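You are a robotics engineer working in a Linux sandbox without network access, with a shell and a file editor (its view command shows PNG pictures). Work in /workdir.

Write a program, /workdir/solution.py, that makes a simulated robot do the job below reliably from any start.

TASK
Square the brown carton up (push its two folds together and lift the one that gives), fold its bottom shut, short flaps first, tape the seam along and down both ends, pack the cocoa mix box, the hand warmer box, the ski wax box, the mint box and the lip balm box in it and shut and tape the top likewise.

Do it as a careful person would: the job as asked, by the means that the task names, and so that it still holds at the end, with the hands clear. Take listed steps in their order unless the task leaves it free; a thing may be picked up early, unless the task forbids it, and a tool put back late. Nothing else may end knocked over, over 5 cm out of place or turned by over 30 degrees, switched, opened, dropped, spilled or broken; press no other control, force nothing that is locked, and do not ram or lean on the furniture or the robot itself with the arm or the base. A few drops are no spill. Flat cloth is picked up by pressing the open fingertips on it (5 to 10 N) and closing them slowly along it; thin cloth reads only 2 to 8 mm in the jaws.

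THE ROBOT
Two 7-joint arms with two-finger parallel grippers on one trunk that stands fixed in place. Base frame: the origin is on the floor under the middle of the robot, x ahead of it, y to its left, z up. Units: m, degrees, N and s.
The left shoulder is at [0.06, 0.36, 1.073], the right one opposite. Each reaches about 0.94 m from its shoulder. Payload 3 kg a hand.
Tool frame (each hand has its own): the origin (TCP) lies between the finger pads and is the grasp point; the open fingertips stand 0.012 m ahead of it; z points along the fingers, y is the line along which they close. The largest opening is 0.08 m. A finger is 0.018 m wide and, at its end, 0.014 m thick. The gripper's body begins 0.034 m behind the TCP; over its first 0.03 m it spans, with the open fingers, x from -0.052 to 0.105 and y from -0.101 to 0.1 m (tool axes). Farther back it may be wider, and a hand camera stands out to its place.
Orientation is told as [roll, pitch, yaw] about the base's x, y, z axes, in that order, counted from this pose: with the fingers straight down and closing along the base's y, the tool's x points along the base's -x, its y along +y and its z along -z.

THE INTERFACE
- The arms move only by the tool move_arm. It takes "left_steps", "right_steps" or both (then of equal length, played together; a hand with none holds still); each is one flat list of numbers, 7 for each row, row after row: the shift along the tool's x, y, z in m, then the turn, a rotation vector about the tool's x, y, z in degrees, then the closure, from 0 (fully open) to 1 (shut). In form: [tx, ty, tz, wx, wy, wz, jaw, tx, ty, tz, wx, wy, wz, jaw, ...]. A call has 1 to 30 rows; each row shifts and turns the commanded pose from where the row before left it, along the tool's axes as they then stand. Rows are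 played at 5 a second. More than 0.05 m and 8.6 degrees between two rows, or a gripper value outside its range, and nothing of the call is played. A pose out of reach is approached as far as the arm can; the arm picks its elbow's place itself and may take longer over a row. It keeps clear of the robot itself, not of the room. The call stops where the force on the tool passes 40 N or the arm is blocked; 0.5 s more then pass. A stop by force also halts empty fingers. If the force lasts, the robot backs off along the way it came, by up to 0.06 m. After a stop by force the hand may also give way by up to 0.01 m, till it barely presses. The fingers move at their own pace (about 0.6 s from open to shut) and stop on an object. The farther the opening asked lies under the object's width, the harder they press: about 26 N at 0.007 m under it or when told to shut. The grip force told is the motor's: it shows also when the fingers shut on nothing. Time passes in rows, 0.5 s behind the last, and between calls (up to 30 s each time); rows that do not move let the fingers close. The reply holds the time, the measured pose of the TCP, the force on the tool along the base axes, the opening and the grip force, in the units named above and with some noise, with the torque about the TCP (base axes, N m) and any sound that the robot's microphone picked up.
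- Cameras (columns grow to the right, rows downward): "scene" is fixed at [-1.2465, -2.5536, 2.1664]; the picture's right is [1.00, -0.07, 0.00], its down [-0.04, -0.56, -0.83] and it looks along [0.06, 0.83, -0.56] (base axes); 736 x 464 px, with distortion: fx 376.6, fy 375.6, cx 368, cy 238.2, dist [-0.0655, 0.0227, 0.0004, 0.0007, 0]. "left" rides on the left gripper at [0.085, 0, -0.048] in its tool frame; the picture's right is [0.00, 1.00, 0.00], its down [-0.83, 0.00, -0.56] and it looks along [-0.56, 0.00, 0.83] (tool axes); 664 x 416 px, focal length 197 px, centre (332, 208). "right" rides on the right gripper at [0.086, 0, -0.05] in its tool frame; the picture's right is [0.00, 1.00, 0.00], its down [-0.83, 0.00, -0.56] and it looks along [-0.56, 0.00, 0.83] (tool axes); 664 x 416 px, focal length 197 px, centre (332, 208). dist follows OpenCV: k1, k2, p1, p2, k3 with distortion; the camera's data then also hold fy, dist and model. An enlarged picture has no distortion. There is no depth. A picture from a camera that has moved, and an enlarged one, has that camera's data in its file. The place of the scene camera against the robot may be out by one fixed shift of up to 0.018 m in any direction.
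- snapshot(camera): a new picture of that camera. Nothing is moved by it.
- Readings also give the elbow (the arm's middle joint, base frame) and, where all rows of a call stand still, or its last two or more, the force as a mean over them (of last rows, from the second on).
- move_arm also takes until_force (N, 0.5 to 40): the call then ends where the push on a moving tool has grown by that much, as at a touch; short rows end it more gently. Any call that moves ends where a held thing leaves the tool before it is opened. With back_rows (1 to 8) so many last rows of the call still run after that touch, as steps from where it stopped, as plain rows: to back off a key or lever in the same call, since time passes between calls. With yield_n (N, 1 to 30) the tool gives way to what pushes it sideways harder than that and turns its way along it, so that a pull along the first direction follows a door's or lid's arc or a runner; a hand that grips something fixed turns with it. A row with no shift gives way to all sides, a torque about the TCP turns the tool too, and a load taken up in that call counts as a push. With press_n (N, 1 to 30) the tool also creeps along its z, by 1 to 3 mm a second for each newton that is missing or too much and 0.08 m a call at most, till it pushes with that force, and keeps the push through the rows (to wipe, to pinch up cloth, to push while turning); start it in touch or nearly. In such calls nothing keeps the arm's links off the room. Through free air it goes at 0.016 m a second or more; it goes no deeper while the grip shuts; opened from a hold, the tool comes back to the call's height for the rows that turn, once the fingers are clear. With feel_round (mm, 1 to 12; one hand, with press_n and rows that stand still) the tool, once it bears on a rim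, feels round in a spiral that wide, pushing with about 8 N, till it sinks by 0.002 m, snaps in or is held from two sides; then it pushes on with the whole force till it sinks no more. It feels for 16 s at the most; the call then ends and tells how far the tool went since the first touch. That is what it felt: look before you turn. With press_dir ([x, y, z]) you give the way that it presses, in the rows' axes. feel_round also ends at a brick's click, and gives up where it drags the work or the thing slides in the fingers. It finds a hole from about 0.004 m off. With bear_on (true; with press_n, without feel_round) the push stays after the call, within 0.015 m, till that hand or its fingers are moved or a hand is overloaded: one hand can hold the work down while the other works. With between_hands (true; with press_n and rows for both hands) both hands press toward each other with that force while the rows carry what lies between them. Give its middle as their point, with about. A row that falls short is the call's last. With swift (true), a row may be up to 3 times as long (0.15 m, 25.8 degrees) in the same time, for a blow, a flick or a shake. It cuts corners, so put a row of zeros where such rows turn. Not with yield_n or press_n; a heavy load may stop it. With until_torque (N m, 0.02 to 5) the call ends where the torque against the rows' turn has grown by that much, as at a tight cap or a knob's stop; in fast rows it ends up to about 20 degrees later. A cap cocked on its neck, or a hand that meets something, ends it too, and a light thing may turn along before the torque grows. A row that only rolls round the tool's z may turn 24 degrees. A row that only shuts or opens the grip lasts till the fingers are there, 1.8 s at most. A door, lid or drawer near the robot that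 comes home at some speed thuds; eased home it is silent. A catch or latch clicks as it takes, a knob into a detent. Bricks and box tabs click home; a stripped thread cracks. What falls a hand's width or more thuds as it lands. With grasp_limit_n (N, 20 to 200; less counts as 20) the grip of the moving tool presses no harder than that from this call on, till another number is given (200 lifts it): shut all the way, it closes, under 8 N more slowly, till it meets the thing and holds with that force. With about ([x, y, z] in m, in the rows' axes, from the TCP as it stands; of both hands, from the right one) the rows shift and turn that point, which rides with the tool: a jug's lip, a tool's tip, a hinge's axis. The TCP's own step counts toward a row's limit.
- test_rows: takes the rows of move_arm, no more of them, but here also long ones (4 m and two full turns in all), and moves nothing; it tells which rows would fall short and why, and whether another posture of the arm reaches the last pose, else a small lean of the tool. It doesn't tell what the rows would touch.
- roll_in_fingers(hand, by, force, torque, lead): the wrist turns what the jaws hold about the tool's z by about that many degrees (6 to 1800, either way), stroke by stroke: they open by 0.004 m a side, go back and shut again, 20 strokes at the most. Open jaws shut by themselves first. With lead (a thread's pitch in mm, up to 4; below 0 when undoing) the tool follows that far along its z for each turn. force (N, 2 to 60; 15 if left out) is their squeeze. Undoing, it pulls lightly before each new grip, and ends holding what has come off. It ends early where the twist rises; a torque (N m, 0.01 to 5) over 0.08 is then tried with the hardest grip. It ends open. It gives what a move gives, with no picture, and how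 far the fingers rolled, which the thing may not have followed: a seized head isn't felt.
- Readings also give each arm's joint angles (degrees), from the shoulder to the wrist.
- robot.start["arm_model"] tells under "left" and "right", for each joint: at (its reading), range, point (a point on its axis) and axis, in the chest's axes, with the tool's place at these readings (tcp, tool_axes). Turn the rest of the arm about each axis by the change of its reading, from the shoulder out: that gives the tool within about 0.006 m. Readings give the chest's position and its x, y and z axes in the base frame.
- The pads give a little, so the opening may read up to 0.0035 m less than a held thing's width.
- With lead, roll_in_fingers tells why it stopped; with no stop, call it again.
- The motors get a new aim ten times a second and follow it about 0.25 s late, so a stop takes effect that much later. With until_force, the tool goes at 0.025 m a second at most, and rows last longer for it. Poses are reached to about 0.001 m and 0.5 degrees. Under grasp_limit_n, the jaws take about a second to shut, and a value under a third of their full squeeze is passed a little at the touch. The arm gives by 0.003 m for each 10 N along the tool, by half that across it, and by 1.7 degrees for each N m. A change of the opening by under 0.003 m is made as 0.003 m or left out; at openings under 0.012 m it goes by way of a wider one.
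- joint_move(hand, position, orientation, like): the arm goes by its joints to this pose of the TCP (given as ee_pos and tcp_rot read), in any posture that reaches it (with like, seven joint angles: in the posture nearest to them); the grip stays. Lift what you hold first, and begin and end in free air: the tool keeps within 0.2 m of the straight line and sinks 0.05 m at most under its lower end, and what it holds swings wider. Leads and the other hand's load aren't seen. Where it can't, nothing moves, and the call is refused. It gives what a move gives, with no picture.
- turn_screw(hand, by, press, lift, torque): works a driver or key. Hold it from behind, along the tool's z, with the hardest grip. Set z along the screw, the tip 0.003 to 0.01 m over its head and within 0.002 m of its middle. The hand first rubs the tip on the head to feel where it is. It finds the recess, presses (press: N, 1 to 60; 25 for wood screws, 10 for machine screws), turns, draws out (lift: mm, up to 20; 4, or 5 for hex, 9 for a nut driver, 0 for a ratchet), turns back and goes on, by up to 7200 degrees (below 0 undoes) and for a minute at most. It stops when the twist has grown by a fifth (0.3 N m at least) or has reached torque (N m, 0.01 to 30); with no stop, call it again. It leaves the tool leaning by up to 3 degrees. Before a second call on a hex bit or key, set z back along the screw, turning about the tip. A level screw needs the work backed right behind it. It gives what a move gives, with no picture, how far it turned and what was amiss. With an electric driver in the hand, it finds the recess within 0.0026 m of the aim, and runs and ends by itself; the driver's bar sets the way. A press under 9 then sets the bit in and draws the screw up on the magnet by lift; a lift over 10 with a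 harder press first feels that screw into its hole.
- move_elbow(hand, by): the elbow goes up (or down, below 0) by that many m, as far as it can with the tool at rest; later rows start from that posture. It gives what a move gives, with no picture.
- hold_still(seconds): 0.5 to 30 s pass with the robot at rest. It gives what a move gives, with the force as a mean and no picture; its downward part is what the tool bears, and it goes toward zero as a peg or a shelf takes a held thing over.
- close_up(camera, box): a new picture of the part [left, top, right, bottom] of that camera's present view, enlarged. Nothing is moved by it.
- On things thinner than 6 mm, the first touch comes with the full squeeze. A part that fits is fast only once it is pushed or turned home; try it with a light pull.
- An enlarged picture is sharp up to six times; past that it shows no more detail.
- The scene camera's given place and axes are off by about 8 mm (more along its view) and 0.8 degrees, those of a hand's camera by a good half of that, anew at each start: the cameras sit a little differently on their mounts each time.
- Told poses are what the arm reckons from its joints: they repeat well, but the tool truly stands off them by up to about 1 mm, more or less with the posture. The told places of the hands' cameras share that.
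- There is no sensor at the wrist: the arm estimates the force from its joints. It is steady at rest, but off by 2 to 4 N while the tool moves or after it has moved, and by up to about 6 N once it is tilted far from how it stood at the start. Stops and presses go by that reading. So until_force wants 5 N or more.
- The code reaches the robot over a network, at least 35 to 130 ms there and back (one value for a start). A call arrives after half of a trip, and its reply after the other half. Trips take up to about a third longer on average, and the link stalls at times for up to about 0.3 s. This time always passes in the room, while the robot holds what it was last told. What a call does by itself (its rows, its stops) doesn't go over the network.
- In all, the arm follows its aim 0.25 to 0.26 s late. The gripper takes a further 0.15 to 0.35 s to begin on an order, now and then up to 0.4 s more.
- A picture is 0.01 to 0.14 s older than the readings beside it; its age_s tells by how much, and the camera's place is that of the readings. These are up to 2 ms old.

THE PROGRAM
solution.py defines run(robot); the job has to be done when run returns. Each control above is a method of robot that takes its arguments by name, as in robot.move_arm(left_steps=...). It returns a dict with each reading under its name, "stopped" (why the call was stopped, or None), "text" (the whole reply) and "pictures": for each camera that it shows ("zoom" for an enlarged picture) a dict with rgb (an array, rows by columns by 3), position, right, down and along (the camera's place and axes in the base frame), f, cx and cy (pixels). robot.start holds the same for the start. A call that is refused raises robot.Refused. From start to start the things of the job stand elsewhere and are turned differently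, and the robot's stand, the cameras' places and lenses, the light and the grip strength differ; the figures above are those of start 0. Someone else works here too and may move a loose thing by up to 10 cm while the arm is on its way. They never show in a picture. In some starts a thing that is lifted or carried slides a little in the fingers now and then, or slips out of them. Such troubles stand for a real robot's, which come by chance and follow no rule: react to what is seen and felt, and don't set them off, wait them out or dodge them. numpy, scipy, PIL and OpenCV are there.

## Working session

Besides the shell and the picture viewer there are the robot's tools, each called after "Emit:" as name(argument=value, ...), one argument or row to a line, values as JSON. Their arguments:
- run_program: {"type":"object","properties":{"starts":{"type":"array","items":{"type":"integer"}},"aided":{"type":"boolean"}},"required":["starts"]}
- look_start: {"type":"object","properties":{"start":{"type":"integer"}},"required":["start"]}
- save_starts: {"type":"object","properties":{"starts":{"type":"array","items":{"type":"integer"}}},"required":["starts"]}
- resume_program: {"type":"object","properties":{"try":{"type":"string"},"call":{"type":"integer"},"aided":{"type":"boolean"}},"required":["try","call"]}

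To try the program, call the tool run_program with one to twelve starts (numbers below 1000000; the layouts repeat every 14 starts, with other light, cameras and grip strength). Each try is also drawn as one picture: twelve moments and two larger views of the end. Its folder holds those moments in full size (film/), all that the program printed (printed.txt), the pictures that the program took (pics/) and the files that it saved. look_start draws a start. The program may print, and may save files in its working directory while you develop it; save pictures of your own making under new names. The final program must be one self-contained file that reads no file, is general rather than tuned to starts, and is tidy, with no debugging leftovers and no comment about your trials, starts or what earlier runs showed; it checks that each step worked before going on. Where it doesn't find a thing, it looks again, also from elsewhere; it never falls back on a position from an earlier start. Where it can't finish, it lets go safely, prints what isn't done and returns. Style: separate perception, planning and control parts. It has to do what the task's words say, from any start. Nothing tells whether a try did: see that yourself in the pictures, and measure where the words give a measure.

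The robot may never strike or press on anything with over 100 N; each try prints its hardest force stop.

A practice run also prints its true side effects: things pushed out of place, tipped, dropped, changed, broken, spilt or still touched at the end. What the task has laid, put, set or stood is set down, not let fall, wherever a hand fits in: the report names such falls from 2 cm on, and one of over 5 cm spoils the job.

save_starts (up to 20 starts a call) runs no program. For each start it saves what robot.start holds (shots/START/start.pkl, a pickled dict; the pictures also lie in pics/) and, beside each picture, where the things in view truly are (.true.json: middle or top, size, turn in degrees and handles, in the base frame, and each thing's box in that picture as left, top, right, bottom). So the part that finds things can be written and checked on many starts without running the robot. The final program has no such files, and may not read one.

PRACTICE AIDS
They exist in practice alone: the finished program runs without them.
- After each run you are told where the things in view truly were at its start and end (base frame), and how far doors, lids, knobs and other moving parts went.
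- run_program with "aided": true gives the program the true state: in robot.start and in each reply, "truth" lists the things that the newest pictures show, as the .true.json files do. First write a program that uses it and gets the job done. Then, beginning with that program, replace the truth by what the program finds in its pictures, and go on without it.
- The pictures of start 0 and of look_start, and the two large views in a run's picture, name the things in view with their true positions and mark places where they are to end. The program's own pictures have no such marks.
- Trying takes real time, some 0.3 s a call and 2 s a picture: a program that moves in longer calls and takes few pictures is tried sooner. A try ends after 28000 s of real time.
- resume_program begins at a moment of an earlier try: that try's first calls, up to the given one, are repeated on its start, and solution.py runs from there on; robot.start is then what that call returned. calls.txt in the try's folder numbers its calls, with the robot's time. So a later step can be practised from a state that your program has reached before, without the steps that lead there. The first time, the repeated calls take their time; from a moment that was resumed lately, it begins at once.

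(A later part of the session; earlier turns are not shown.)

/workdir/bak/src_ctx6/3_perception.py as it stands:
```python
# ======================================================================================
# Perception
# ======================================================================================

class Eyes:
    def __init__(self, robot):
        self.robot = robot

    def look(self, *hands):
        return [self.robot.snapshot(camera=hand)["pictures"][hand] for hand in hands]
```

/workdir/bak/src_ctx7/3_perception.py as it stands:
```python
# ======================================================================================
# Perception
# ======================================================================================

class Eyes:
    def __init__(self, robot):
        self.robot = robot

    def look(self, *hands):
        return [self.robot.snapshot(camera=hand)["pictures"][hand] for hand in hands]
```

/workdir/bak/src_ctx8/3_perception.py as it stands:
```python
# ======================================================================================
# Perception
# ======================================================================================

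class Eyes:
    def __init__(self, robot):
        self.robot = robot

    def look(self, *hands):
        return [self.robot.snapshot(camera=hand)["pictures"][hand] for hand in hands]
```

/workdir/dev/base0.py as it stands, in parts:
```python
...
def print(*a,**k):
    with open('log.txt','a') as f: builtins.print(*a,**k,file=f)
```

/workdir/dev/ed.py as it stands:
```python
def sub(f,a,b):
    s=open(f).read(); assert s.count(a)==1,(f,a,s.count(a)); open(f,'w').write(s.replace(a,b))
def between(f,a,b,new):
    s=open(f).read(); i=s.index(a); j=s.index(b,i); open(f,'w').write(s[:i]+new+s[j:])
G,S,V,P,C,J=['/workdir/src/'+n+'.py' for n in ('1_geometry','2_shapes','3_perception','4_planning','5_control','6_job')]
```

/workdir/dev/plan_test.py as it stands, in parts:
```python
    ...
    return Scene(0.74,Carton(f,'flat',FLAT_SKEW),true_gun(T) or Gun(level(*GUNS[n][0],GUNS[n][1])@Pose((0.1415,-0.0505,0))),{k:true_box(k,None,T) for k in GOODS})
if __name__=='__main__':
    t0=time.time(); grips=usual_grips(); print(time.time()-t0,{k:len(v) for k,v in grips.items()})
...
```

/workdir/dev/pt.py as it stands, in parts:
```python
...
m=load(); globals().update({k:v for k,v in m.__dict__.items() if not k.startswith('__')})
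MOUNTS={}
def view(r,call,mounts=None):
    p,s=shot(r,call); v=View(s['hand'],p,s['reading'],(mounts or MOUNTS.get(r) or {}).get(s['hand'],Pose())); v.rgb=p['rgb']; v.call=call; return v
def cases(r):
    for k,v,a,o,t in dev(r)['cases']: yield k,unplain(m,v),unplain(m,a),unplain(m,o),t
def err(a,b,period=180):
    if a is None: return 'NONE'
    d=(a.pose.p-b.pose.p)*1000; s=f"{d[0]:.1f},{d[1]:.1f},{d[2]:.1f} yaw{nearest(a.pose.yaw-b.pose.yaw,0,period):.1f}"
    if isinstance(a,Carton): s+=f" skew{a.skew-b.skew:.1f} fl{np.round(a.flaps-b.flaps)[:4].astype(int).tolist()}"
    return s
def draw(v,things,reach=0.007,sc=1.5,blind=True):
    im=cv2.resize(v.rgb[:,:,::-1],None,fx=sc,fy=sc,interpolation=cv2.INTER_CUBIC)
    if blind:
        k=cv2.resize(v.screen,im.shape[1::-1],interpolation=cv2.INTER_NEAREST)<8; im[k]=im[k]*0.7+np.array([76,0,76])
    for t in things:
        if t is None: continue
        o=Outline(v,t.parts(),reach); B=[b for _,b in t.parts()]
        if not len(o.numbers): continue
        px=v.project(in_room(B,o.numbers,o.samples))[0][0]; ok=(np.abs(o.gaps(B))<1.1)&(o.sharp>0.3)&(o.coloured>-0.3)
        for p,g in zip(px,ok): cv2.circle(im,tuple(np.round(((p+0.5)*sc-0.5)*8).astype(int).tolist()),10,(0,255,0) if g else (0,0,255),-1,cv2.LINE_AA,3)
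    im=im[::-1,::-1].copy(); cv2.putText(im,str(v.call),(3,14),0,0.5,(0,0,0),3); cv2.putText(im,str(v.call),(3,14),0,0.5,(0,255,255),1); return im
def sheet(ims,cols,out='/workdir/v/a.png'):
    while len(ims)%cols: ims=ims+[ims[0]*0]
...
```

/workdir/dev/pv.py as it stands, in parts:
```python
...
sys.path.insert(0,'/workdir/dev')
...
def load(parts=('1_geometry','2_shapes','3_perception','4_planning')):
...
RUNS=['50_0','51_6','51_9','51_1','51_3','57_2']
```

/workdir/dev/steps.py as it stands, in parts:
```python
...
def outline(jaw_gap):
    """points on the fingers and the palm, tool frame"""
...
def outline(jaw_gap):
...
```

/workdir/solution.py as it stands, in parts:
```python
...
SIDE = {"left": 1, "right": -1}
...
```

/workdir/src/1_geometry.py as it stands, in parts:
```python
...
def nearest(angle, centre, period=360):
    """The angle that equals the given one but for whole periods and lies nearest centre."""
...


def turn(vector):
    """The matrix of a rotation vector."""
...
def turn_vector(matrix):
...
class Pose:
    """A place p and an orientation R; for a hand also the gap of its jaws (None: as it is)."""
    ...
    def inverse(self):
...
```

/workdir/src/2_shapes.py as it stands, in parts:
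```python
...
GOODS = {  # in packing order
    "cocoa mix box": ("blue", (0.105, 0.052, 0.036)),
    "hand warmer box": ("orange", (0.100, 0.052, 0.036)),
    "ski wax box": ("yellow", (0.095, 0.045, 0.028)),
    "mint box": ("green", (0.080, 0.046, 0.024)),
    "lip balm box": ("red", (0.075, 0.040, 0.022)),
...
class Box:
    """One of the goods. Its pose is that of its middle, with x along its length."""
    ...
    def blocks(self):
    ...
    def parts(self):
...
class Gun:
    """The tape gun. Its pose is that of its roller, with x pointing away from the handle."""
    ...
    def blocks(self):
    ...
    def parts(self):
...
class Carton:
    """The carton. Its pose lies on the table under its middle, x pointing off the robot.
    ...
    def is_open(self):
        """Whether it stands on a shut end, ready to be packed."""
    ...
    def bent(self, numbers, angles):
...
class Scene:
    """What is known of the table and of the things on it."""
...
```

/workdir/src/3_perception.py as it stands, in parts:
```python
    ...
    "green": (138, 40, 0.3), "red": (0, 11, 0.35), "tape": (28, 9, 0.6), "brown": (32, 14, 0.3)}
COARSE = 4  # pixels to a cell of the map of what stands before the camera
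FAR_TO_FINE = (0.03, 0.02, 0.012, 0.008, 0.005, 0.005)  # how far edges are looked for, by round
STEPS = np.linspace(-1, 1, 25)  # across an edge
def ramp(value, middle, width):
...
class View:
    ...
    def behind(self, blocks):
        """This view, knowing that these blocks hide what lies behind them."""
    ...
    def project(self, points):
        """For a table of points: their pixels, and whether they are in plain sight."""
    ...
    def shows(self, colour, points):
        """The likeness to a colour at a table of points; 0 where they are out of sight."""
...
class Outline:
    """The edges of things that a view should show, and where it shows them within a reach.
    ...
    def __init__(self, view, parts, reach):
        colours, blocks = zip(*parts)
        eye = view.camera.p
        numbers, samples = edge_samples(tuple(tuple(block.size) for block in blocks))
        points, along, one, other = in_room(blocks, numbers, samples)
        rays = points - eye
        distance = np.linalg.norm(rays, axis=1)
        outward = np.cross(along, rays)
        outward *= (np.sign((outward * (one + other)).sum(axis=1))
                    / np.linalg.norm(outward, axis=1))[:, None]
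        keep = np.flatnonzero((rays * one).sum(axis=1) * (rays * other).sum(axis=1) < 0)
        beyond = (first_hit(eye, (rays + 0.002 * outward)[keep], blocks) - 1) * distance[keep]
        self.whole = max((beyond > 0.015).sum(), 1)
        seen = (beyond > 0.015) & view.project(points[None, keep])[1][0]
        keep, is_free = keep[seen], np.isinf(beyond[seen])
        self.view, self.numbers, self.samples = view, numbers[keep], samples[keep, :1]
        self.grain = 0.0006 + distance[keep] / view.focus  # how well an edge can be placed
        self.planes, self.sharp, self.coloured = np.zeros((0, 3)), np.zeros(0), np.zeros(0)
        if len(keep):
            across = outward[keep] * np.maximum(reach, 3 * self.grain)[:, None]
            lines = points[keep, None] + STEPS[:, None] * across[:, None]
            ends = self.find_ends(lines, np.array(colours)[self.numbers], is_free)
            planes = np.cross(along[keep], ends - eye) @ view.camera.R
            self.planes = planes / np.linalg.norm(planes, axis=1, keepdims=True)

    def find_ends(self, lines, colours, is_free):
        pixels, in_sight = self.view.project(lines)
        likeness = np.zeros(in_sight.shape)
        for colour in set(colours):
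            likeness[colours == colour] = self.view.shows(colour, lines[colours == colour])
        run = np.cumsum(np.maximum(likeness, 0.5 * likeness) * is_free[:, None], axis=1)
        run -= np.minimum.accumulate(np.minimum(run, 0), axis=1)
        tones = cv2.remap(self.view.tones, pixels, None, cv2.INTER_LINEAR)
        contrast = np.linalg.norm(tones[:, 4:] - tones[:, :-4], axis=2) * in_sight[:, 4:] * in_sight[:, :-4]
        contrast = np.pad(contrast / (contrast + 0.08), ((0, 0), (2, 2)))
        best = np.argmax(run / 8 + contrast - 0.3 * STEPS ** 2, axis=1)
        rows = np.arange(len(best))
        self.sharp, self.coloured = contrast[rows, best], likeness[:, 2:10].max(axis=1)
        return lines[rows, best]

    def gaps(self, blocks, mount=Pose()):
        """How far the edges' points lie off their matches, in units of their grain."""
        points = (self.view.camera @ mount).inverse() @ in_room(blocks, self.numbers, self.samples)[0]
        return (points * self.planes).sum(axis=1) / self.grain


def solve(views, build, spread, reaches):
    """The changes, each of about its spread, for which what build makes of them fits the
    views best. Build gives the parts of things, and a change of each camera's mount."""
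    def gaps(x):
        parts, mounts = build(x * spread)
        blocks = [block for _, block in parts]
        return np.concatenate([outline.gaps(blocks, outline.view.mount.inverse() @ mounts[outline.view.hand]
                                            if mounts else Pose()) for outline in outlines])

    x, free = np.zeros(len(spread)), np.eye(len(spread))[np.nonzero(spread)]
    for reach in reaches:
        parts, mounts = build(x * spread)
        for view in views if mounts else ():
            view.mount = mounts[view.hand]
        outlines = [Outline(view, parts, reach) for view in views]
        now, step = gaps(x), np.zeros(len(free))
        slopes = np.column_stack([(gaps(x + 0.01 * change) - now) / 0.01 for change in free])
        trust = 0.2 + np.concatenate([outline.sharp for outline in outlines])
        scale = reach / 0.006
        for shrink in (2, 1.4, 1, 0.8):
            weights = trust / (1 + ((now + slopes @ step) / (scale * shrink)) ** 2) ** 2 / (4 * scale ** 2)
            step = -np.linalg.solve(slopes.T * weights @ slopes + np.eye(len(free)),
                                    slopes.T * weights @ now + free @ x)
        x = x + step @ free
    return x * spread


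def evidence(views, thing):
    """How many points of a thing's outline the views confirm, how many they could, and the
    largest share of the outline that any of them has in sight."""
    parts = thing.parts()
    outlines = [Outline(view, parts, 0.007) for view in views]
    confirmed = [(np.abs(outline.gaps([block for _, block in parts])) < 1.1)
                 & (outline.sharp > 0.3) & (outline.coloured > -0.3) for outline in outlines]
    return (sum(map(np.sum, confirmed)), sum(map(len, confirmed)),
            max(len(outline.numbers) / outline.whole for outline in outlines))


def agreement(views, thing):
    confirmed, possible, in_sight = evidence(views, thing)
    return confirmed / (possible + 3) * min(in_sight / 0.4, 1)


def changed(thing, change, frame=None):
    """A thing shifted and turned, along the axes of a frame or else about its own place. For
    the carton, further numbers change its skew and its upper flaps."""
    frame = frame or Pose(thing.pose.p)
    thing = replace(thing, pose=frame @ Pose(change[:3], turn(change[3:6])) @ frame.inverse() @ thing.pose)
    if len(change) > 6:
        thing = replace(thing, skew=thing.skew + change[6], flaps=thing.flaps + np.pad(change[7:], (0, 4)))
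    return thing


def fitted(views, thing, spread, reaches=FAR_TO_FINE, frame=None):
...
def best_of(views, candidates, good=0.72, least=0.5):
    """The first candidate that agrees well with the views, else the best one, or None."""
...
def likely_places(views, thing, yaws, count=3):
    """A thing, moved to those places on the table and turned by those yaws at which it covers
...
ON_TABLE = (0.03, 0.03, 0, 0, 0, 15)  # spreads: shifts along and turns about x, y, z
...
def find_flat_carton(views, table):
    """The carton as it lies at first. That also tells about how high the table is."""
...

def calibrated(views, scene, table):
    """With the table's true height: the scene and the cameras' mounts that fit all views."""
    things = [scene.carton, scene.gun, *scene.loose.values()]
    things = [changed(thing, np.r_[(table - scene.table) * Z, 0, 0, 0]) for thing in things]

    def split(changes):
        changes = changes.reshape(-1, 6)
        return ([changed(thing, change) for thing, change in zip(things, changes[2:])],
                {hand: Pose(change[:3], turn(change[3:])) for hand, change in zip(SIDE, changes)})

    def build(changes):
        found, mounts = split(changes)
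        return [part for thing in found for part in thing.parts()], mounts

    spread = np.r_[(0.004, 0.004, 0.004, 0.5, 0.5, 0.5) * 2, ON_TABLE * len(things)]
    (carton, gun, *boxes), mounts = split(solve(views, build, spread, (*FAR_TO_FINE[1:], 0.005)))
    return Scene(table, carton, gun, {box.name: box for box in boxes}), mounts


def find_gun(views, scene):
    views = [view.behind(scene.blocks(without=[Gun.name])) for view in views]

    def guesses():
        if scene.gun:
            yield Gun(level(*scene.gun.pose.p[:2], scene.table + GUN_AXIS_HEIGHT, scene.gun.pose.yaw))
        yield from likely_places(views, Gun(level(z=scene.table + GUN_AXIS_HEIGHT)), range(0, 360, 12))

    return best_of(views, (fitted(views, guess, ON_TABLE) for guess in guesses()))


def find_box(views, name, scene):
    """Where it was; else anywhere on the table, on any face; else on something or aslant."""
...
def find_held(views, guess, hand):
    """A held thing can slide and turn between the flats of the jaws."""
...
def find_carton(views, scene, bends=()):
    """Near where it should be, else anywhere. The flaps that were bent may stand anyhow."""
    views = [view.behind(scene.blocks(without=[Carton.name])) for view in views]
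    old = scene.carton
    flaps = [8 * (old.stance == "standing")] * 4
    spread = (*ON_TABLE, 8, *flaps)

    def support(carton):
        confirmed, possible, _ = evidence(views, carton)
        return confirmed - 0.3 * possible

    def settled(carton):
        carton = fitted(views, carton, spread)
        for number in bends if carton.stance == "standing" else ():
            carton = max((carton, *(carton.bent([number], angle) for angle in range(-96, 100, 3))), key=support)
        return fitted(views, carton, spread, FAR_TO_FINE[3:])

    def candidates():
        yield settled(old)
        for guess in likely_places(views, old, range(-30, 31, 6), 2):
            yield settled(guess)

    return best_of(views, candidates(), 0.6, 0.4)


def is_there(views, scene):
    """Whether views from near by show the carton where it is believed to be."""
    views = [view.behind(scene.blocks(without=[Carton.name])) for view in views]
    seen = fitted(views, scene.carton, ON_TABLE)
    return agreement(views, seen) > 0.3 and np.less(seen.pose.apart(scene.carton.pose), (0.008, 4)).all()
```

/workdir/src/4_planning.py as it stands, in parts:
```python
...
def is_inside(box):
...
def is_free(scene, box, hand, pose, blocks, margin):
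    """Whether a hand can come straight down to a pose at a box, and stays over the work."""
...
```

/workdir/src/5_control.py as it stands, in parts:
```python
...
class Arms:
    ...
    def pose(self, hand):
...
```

```bash
cd /workdir && python3 - <<'E'
import sys; sys.path.insert(0,'dev')
from ed import *
between(V,'def calibrated(','def find_gun','''def calibrated(views, scene, table=None):
    """The scene and the cameras' mounts that fit all views, with the table's height if felt."""
    things = [thing for thing in (scene.carton, scene.gun, *scene.loose.values()) if thing]

    def split(changes):
        rise, changes = changes[0] + (table or scene.table) - scene.table, changes[1:].reshape(-1, 6)
        return ([changed(thing, change + np.r_[rise * Z, 0, 0, 0])
                 for thing, change in zip(things, changes[2:])],
                {hand: Pose(change[:3], turn(change[3:])) for hand, change in zip(SIDE, changes)})

    def build(changes):
        found, mounts = split(changes)
        return [part for thing in found for part in thing.parts()], mounts

    spread = np.r_[0 if table else 0.02, (0.004, 0.004, 0.008, 0.5, 0.5, 0.5) * 2, ON_TABLE * len(things)]
    found, mounts = split(solve(views, build, spread, (*FAR_TO_FINE, 0.005)))
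    found = {thing.name: thing for thing in found}
    carton = found.pop(Carton.name)
    return Scene(carton.pose.p[2], carton, found.pop(Gun.name, None), found), mounts


''')
between(V,'    def find_ends','    def gaps','''    def find_ends(self, lines, colours, is_free):
        pixels, in_sight = self.view.project(lines)
        tones = cv2.remap(self.view.tones, pixels, None, cv2.INTER_LINEAR)
        contrast = np.linalg.norm(tones[:, 4:] - tones[:, :-4], axis=2) * in_sight[:, 4:] * in_sight[:, :-4]
        contrast = np.pad(contrast / (contrast + 0.08), ((0, 0), (2, 2)))
        likeness = np.zeros(in_sight.shape)
        for colour in set(colours):
            likeness[colours == colour] = self.view.shows(colour, lines[colours == colour])
        self.coloured = likeness[:, :10].max(axis=1) > 0
        self.confirmed = ((contrast[:, 9:16].max(axis=1) > np.maximum(0.3, contrast[:, 18:].max(axis=1) - 0.1))
                          & ((likeness[:, 17:21].mean(axis=1) < 0.3) | ~is_free))
        outer = tones[:, -1:]  # print that reaches the edge stands out from a grey ground
        printed = ramp(np.abs(tones - outer).mean(axis=2), 0.1, 0.06) * (np.ptp(outer, axis=2) < 0.05)
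        likeness = np.maximum(likeness, INK * (printed * in_sight * in_sight[:, -1:] * 1.5 - 1) - (1 - INK))
        run = np.cumsum(np.maximum(likeness, 0.5 * likeness) * is_free[:, None], axis=1)
        run -= np.minimum.accumulate(np.minimum(run, 0), axis=1)
        rows, best = np.arange(len(run)), np.argmax(run / 8 + contrast - 0.3 * STEPS ** 2, axis=1)
        self.sharp = contrast[rows, best]
        return lines[rows, best]

''')
sub(V,"self.planes, self.sharp, self.coloured = np.zeros((0, 3)), np.zeros(0), np.zeros(0)","self.planes = np.zeros((0, 3))\n        self.sharp = self.coloured = self.confirmed = np.zeros(0)")
between(V,'def evidence(','def changed','''def evidence(views, thing):
    """Of the points of a thing's outline: how many are in sight, how many of these lie on an
    edge and how many have its colour; and the largest share that one view has in sight."""
    outlines = [Outline(view, thing.parts(), 0.006) for view in views]
    return (*np.sum([(len(o.numbers), o.confirmed.sum(), o.coloured.sum()) for o in outlines], axis=0),
            max(len(outline.numbers) / outline.whole for outline in outlines))


def agreement(views, thing):
    """From 0 to 1, how well the views bear a thing out."""
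    count, confirmed, coloured, in_sight = evidence(views, thing)
    return confirmed / (count + 2) * min(coloured / (0.6 * count + 1), 1) * min(in_sight / 0.4, 1)


''')
sub(V,'''        confirmed, possible, _ = evidence(views, carton)
        return confirmed - 0.3 * possible''','''        count, confirmed = evidence(views, carton)[:2]
        return confirmed - 0.4 * count''')
sub(V,"COARSE = 4 ","INK = 1\nCOARSE = 4 ")
sub('dev/pt.py',"ok=(np.abs(o.gaps(B))<1.1)&(o.sharp>0.3)&(o.coloured>-0.3)","ok=o.confirmed")
sub('dev/pt.py',"MOUNTS={}","MOUNTS={r:{h:Pose(*p) for h,p in v.items()} for r,v in pickle.load(open('/workdir/dev/mounts.pkl','rb')).items()}")
E
cat > dev/p2.py <<'E'
from pt import *
M={}; m.INK=float(sys.argv[1])
def e3(a,b): 
    if a is None: return np.ones(3)*99
    d=(a.pose.p-b.pose.p)*1000; return np.array([np.hypot(*d[:2]),abs(d[2]),abs(nearest(a.pose.yaw-b.pose.yaw,0,180))])
for r in sys.argv[2:] or RUNS+['57_3','57_9','57_1']:
    k,vs,a,S,t=[c for c in cases(r) if c[0]=='things'][1]
    t0=time.time(); V=[view(r,c,{'left':Pose(),'right':Pose()}) for c in vs]
    c=find_flat_carton(V[:2],0.75)
    sc,mounts=calibrated(V,Scene(c.pose.p[2],c)); sc.gun=find_gun(V,sc)
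    for n in GOODS: sc.loose[n]=find_box(V,n,sc)
    s2,mounts=calibrated(V,sc,0.74); M[r]={h:(p.p,p.R) for h,p in mounts.items()}
    E=np.array([e3(a,b) for a,b in zip((s2.carton,s2.gun,*s2.loose.values()),(S.carton,S.gun,*S.loose.values()))])
    print(r,f'table{sc.table:.4f}',E[:,0].round(1),E[:,1].max().round(1),E[:,2].round(1),np.array([agreement(V,t) for t in (s2.carton,s2.gun,*s2.loose.values())]).round(2),round(time.time()-t0,1))
pickle.dump(M,open('/workdir/dev/mounts.pkl','wb'))
E
cd dev && (python3 p2.py 0 50_0 51_6 51_9 51_1 57_2; echo; python3 p2.py 1) 2>&1
```

```text
50_0 table0.7399 [0.8 0.8 1.3 1.3 0.1 0.5 0.8] 0.1 [0.  0.4 0.9 0.1 0.7 0.  1.9] [0.99 0.85 0.99 0.99 0.99 0.98 0.98] 7.4
51_6 table0.7377 [1.2 1.  0.7 0.9 1.2 1.4 1.6] 0.4 [0.  0.8 0.4 0.4 0.9 0.1 1.4] [0.99 0.86 0.99 0.99 0.99 0.99 0.99] 7.5
51_9 table0.7412 [0.9 1.2 0.8 1.7 0.5 0.3 0.3] 0.7 [0.1 0.2 0.9 0.2 0.2 0.2 0.4] [1.   0.89 0.98 0.99 0.99 0.94 0.99] 7.7
51_1 table0.7451 [1.1 2.4 1.6 1.1 1.8 1.2 2.6] 0.4 [0.1 0.6 0.2 0.2 2.2 0.3 3.7] [0.99 0.92 0.99 0.95 0.99 0.99 0.99] 6.8
57_2 table0.7408 [0.3 1.2 1.6 2.1 0.7 1.4 1.4] 0.3 [0.2 0.3 0.3 0.  0.9 0.  0.5] [1.   0.91 0.99 0.99 0.99 0.99 0.98] 8.0

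50_0 table0.7399 [0.9 0.8 0.8 1.1 0.2 0.8 0.6] 0.1 [0.  0.3 0.6 0.2 0.4 0.3 0.5] [0.99 0.84 0.99 0.99 0.99 0.97 0.98] 7.7
51_6 table0.7375 [1.1 1.  0.4 1.  1.  0.9 1.3] 0.4 [0.  0.8 0.6 0.4 0.4 1.6 0.4] [0.99 0.86 0.99 0.99 0.99 0.99 0.99] 7.7
51_9 table0.7420 [1.1 1.5 0.6 1.3 0.3 0.5 0.5] 0.7 [0.1 0.2 0.8 0.3 0.1 0.3 0.4] [1.   0.88 0.98 0.99 0.99 0.94 0.99] 7.9
51_1 table0.7450 [0.7 3.1 1.5 1.4 2.1 1.4 2.4] 0.4 [0.2 0.6 0.4 0.2 1.5 0.3 1.6] [0.99 0.92 0.99 0.95 0.99 0.99 0.99] 7.2
51_3 table0.7409 [0.6 1.3 0.5 0.7 0.9 0.3 0.4] 0.0 [0.1 0.5 0.2 0.  0.9 0.2 1.2] [0.98 0.93 0.99 0.99 0.99 0.99 0.99] 7.4
57_2 table0.7416 [0.3 0.9 1.1 2.3 0.9 1.2 1.4] 0.3 [0.2 0.2 0.3 0.2 0.5 0.4 0.3] [1.   0.92 0.99 0.99 0.99 0.99 0.98] 7.4
57_3 table0.7407 [0.5 1.2 0.6 0.7 1.  0.3 0.3] 0.1 [0.1 0.5 0.3 0.  1.  0.3 1.3] [0.98 0.92 0.99 0.99 0.99 0.99 0.99] 7.1
57_9 table0.7421 [1.1 1.  0.6 1.2 0.2 0.6 0.5] 0.5 [0.2 0.1 1.  0.4 0.2 0.4 0.5] [1.   0.89 0.98 0.99 0.99 0.94 0.99] 7.3
57_1 table0.7444 [0.5 3.  1.9 1.5 1.9 1.5 2.4] 0.5 [0.1 0.7 0.4 0.1 1.3 0.2 1.3] [0.99 0.92 0.99 0.97 0.99 0.99 0.99] 7.5
```

```bash
cd /workdir/dev && cat > p3.py <<'E'
from pt import *
for r in ['51_1','57_2','50_0']:
    k,vs,a,S,t=[c for c in cases(r) if c[0]=='things'][1]
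    for h in SIDE:
        out=[]
        for f in (194,195,196,197,198,199,200):
            V=[view(r,c) for c in vs]; V=[v for v in V if v.hand==h]
            for v in V: v.focus=f
            parts=[p for t in (S.carton,*S.loose.values()) for p in t.parts()]; M0=MOUNTS[r][h]
            solve(V,lambda x:(parts,{h:M0@Pose(x[:3],turn(x[3:]))}),np.array((0.004,0.004,0.008,0.5,0.5,0.5)),(0.008,0.005,0.005,0.005))
            g=np.concatenate([Outline(v,parts,0.005).gaps([b for _,b in parts]) for v in V]); out.append(np.minimum(np.abs(g),1).mean())
        print(r,h,np.round(out,3))
E
python3 p3.py
```

```text
51_1 left [0.38  0.373 0.368 0.364 0.359 0.365 0.372]
51_1 right [0.424 0.419 0.416 0.41  0.409 0.409 0.422]
57_2 left [0.334 0.333 0.335 0.342 0.358 0.365 0.381]
57_2 right [0.341 0.337 0.333 0.335 0.336 0.345 0.354]
50_0 left [0.333 0.328 0.325 0.324 0.336 0.345 0.361]
50_0 right [0.31  0.3   0.295 0.295 0.297 0.302 0.316]
```

```bash
cd /workdir/dev && sed -i 's/^INK = 1$//; s/INK \* (printed \* in_sight \* in_sight\[:, -1:\] \* 1.5 - 1) - (1 - INK)/1.5 * printed * in_sight * in_sight[:, -1:] - 1/' ../src/3_perception.py && cat > p4.py <<'E'
from pt import *
def walk(r):
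    S=None
    for k,vs,a,o,t in cases(r):
        if k=='things': S=replace(o,loose=dict(o.loose),packed={}); continue
        if k in('box','gun'): S=a[1]
        if k in('carton','there'): S=replace(S,carton=a[0])
        yield k,vs,a,o,replace(S,loose=dict(S.loose),packed=dict(S.packed))
        if o is None: continue
        if k=='carton': S=replace(S,carton=o)
        if k=='gun': S=replace(S,gun=o)
        if k=='box':
            S.loose[o.name]=o; ins=Box(o.name,S.carton.pose.inverse()@o.pose)
            if S.carton.is_open() and is_inside(ins): S.packed[o.name]=ins; del S.loose[o.name]
def one(r,k,vs,a,o,S):
    V=[view(r,c) for c in vs]; W=V
    if k=='carton': f=find_carton(V,S,a[1] if len(a)>1 else ())
    if k=='box': f=find_box(V,a[0].name,S)
    if k=='gun': f=find_gun(V,S)
    if k=='held': f=find_held(V,a[0],a[1])
    if k=='there': f=fitted([v.behind(S.blocks(without=['carton'])) for v in V],S.carton,ON_TABLE); o=S.carton
    if f: W=[v.behind(S.blocks(without=[f.name])) for v in V]
    return W,f,o
if __name__=='__main__':
    kinds=sys.argv[1].split(','); tol=float(sys.argv[2])
    for r in sys.argv[3:] or RUNS:
        st=[]
        for k,vs,a,o,S in walk(r):
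            if k not in kinds or (r=='51_6' and vs[0]>404) or o is None: continue
            t0=time.time(); W,f,o=one(r,k,vs,a,o,S); dt=time.time()-t0
            ag=agreement(W,f) if f else 0; d=np.linalg.norm(f.pose.p-o.pose.p)*1000 if f else 99
            ang=min(np.linalg.norm(turn_vector(f.pose.R.T@o.pose.R@q)) for q in (np.eye(3),turn(180*Z),turn(180*X),turn(180*Y))) if f else 0
            fl=np.abs(f.flaps-o.flaps)[:4].max() if f and k=='carton' else 0; sk=abs(f.skew-o.skew) if f and k=='carton' else 0
            st.append((d,ang,fl,sk,ag,dt))
            if d>tol or ang>tol or fl>2.5*tol or sk>tol or ag<0.6: print(' ',r,k,vs,o.name[:8],getattr(o,'stance',''),err(f,o),f'ang{ang:.0f} ag{ag:.2f} {dt:.1f}s')
        if st: print(r,len(st),'median',np.median(st,0).round(2),'min ag',round(min(s[4] for s in st),2))
E
python3 p4.py carton 3 2>&1
```

```text
Traceback (most recent call last):
  File "/workdir/dev/p4.py", line 28, in <module>
    for k,vs,a,o,S in walk(r):
                      ~~~~^^^
  File "/workdir/dev/p4.py", line 6, in walk
    if k in('box','gun'): S=a[1]
                            ~^^^
IndexError: list index out of range
```

```bash
cd /workdir/dev && sed -i "s/if k in('box','gun'): S=a\[1\]/if k in('box','gun') and len(a)>1 and isinstance(a[1],Scene): S=a[1]\n        if k=='box' and len(a)<2: S.loose[a[0].name]=a[0]\n        if k=='packed': continue/" p4.py && python3 p4.py carton 3 2>&1
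```

```text
  50_0 carton [62, 63] carton lying 0.7,3.0,0.0 yaw1.5 skew4.9 fl[-1, -1, -1, 0] ang2 ag0.64 0.2s
50_0 10 median [1.15 0.19 1.69 0.1  0.88 0.56] min ag 0.64
  51_6 carton [64, 65] carton lying 5.2,19.5,0.0 yaw0.1 skew11.5 fl[-1, -1, 1, 0] ang0 ag0.58 0.6s
  51_6 carton [125, 126] carton standing 0.6,-0.1,0.0 yaw-0.3 skew-0.2 fl[3, 2, -14, -3] ang0 ag0.88 0.2s
51_6 14 median [0.69 0.08 1.84 0.22 0.91 0.96] min ag 0.58
  51_9 carton [78, 79] carton lying -0.9,-16.8,0.0 yaw0.5 skew15.8 fl[-1, -1, 1, 0] ang0 ag0.42 0.6s
51_9 14 median [1.42 0.09 2.83 0.49 0.91 1.03] min ag 0.42
  51_1 carton [79, 80] carton lying 2.4,16.9,0.0 yaw0.1 skew9.7 fl[0, -1, 1, 0] ang0 ag0.65 0.6s
  51_1 carton [117, 118] carton standing -11.5,2.8,0.0 yaw0.1 skew-10.1 fl[-2, -1, -83, -11] ang0 ag0.68 2.0s
51_1 7 median [0.6  0.13 1.74 0.3  0.83 2.  ] min ag 0.65
  51_3 carton [57, 58] carton lying 6.3,-46.1,0.0 yaw0.4 skew24.9 fl[-1, -1, 0, 0] ang0 ag0.47 0.6s
  51_3 carton [257, 258] carton standing 0.6,0.9,0.0 yaw-0.3 skew0.2 fl[1, -21, 0, 1] ang0 ag0.85 1.0s
  51_3 carton [350, 351] carton standing 1.5,-0.3,0.0 yaw-0.1 skew-0.5 fl[-2, -3, -4, -94] ang0 ag0.80 1.9s
51_3 17 median [1.04 0.2  3.19 0.22 0.86 1.04] min ag 0.47
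```

```bash
cd /workdir/dev && cat > p5.py <<'E'
from p4 import *
ims=[]
for spec in sys.argv[1:]:
    r,c=spec.split(':'); c=int(c)
    k,vs,a,o,S=next(x for x in walk(r) if x[1][0]==c)
    W,f,o=one(r,k,vs,a,o,S); print(spec,k,'guess',err(a[0],o),'found',err(f,o),getattr(o,'skew',''),getattr(o,'flaps',''),[round(agreement(W,t),2) for t in (f,o) if t])
    for v in W:
        ims+=[draw(v,[t],sc=1.2,blind=False)[20:420,130:670] for t in (f,o)]
sheet(ims,4 if len(ims)>2 else 2)
E
python3 p5.py 51_3:57 51_1:117 51_3:257 51_3:350
```

```text
51_3:57 carton guess 4.6,-36.7,0.0 yaw-0.2 skew16.7 fl[-1, -1, 0, 0] found 6.3,-46.1,0.0 yaw0.4 skew24.9 fl[-1, -1, 0, 0] -16.73124580101641 [0.5065 0.9659 0.312  0.     0.4633 0.9925 0.3109 0.    ] [np.float64(0.47), np.float64(0.88)]
51_1:117 carton guess -22.2,4.6,0.0 yaw-0.3 skew0.4 fl[-2, 0, -13, -12] found -11.5,2.8,0.0 yaw0.1 skew-10.1 fl[-2, -1, -83, -11] -0.21378085727275753 [-72.5043 -71.2426  13.205   11.1458   1.5633   1.0225  -0.5954  -0.0321] [np.float64(0.68), np.float64(0.83)]
51_3:257 carton guess -0.8,-0.1,0.0 yaw-0.1 skew-0.0 fl[0, 0, 0, 0] found 0.6,0.9,0.0 yaw-0.3 skew0.2 fl[1, -21, 0, 1] -2.396150283448383 [90.0362 90.0364 90.7825 90.7862  0.7552  1.9027  0.312   0.5036] [np.float64(0.85), np.float64(0.88)]
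51_3:350 carton guess -0.0,-0.0,0.0 yaw0.0 skew-0.0 fl[0, 0, 0, 0] found 1.5,-0.3,0.0 yaw-0.1 skew-0.5 fl[-2, -3, -4, -94] -2.2189607225820445 [90.0391 90.0391 90.7936 90.8017  1.6126  1.8732  0.312  -0.6486] [np.float64(0.8), np.float64(0.84)]
```

View /workdir/v/a.png

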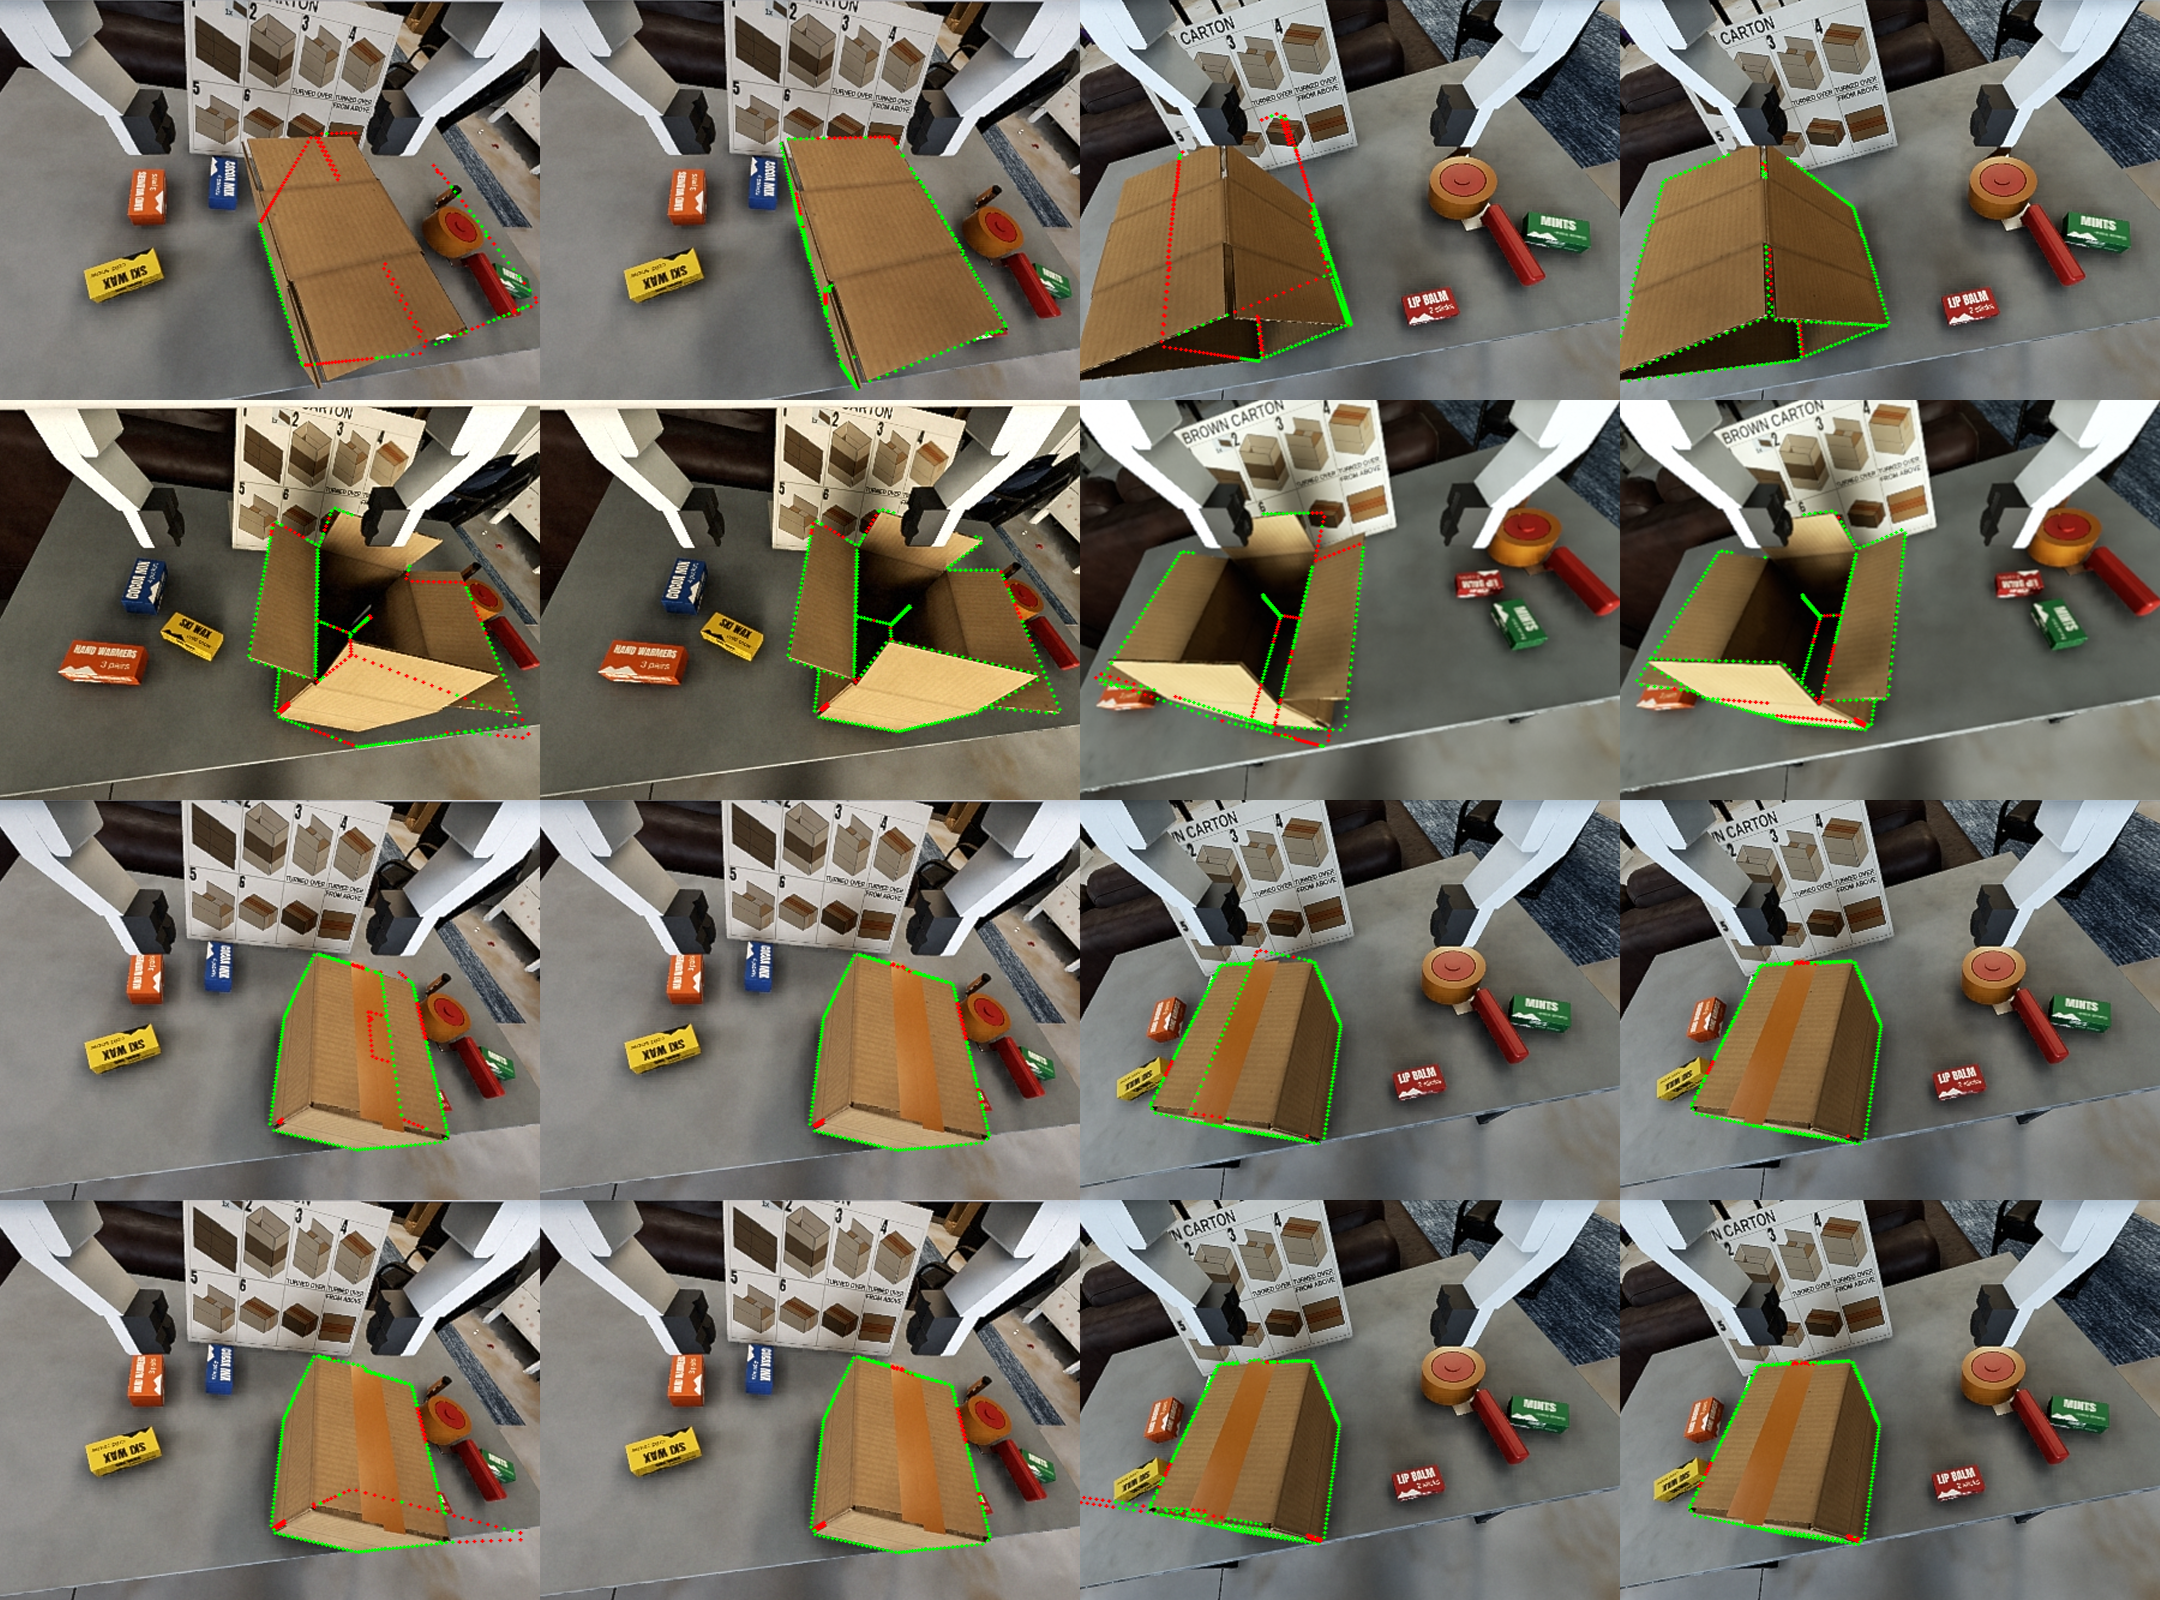

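```bash
cd /workdir/dev && python3 - <<'E'
from ed import *
sub(V,"        seen = (beyond > 0.015) & view.project(points[None, keep])[1][0]\n",
"        seen = (beyond > (0.015 if reach < 0.015 else 9)) & view.project(points[None, keep])[1][0]\n")
sub(V,'''        for shrink in (2, 1.4, 1, 0.8):
            weights = trust / (1 + ((now + slopes @ step) / (scale * shrink)) ** 2) ** 2 / (4 * scale ** 2)
''','''        for shrink in (4, 2, 1, 0.7):
            weights = trust / (1 + ((now + slopes @ step) / (scale * shrink)) ** 2) / (4 * scale ** 2)
''')
sub(V,"self.coloured = likeness[:, :10].max(axis=1) > 0\n","self.coloured = likeness[:, :10].max(axis=1) > -0.1\n")
between(V,'def evidence(','def changed','''def agreement(views, thing):
    """From 0 to 1, how well the views bear a thing out: enough of its outline is in sight,
    it lies on edges, and most of it has its colour."""
    outlines = [Outline(view, thing.parts(), 0.006) for view in views]
    count, confirmed, coloured = np.sum([(len(outline.numbers), outline.confirmed.sum(),
                                          outline.coloured.sum()) for outline in outlines], axis=0)
    in_sight = max(len(outline.numbers) / outline.whole for outline in outlines)
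    return confirmed / (count + 2) * min(coloured / (0.65 * count + 1), 1) * min(in_sight / 0.4, 1)


''')
between(V,'''    old = scene.carton
    flaps''','def is_there','''    old = scene.carton
    stands = old.stance == "standing"
    bends = bends if stands else ()

    def support(carton):
        outlines = [Outline(view, carton.parts(), 0.006) for view in views]
        return sum((outline.confirmed * outline.coloured - 0.75).sum() for outline in outlines)

    def settled(carton):
        carton = fitted(views, carton, (*ON_TABLE, 2 if stands else 15, 0, 0, 0, 0), (0.04, 0.03, 0.02, 0.016))
        carton = fitted(views, carton, (*ON_TABLE, 6, *[8 * stands] * 4), FAR_TO_FINE[2:])
        for number in bends:
            carton = max((carton, *(carton.bent([number], angle) for angle in range(-96, 100, 3))), key=support)
        return fitted(views, carton, (*ON_TABLE, 6, *[8 * stands] * 4), FAR_TO_FINE[3:])

    def candidates():
        yield settled(old)
        for guess in likely_places(views, old, range(-30, 31, 6), 2):
            yield settled(guess)

    return best_of(views, candidates(), 0.75, 0.6)


''')
E
python3 p4.py carton 3 2>&1
```

```text
50_0 10 median [0.88 0.2  1.61 0.11 0.89 0.6 ] min ag 0.82
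51_6 14 median [0.69 0.07 1.81 0.13 0.93 0.97] min ag 0.83
  51_9 carton [78, 79] carton lying NONE ang0 ag0.00 0.7s
51_9 14 median [1.44 0.1  2.7  0.36 0.9  1.01] min ag 0
  51_1 carton [129, 130] carton standing -0.4,-0.5,0.0 yaw-0.0 skew0.1 fl[-2, 1, -1, 85] ang0 ag0.83 1.9s
  51_1 carton [153, 154] carton standing -0.5,-0.4,0.0 yaw-0.1 skew0.1 fl[-2, 0, -1, 88] ang0 ag0.82 1.9s
51_1 7 median [0.58 0.05 2.04 0.22 0.83 1.91] min ag 0.82
51_3 17 median [0.93 0.19 4.   0.19 0.88 0.9 ] min ag 0.82
```

```bash
cd /workdir/dev && python3 p5.py 51_9:78 51_1:129
```

```text
51_9:78 carton guess -3.1,-37.7,0.0 yaw-0.2 skew17.0 fl[-1, -1, 1, 0] found NONE -16.99060668846759 [ 0.8951  0.7729 -0.6725 -0.2498  0.5639  1.177  -0.6778  0.5585] [np.float64(0.92)]
51_1:129 carton guess -0.0,-0.0,0.0 yaw-0.0 skew0.0 fl[0, 0, 0, 0] found -0.4,-0.5,0.0 yaw-0.0 skew0.1 fl[-2, 1, -1, 85] -0.21407616009797892 [-72.5028 -71.2428  13.217   11.1566   1.5641   1.0217  -0.5954  -0.0321] [np.float64(0.83), np.float64(0.84)]
```

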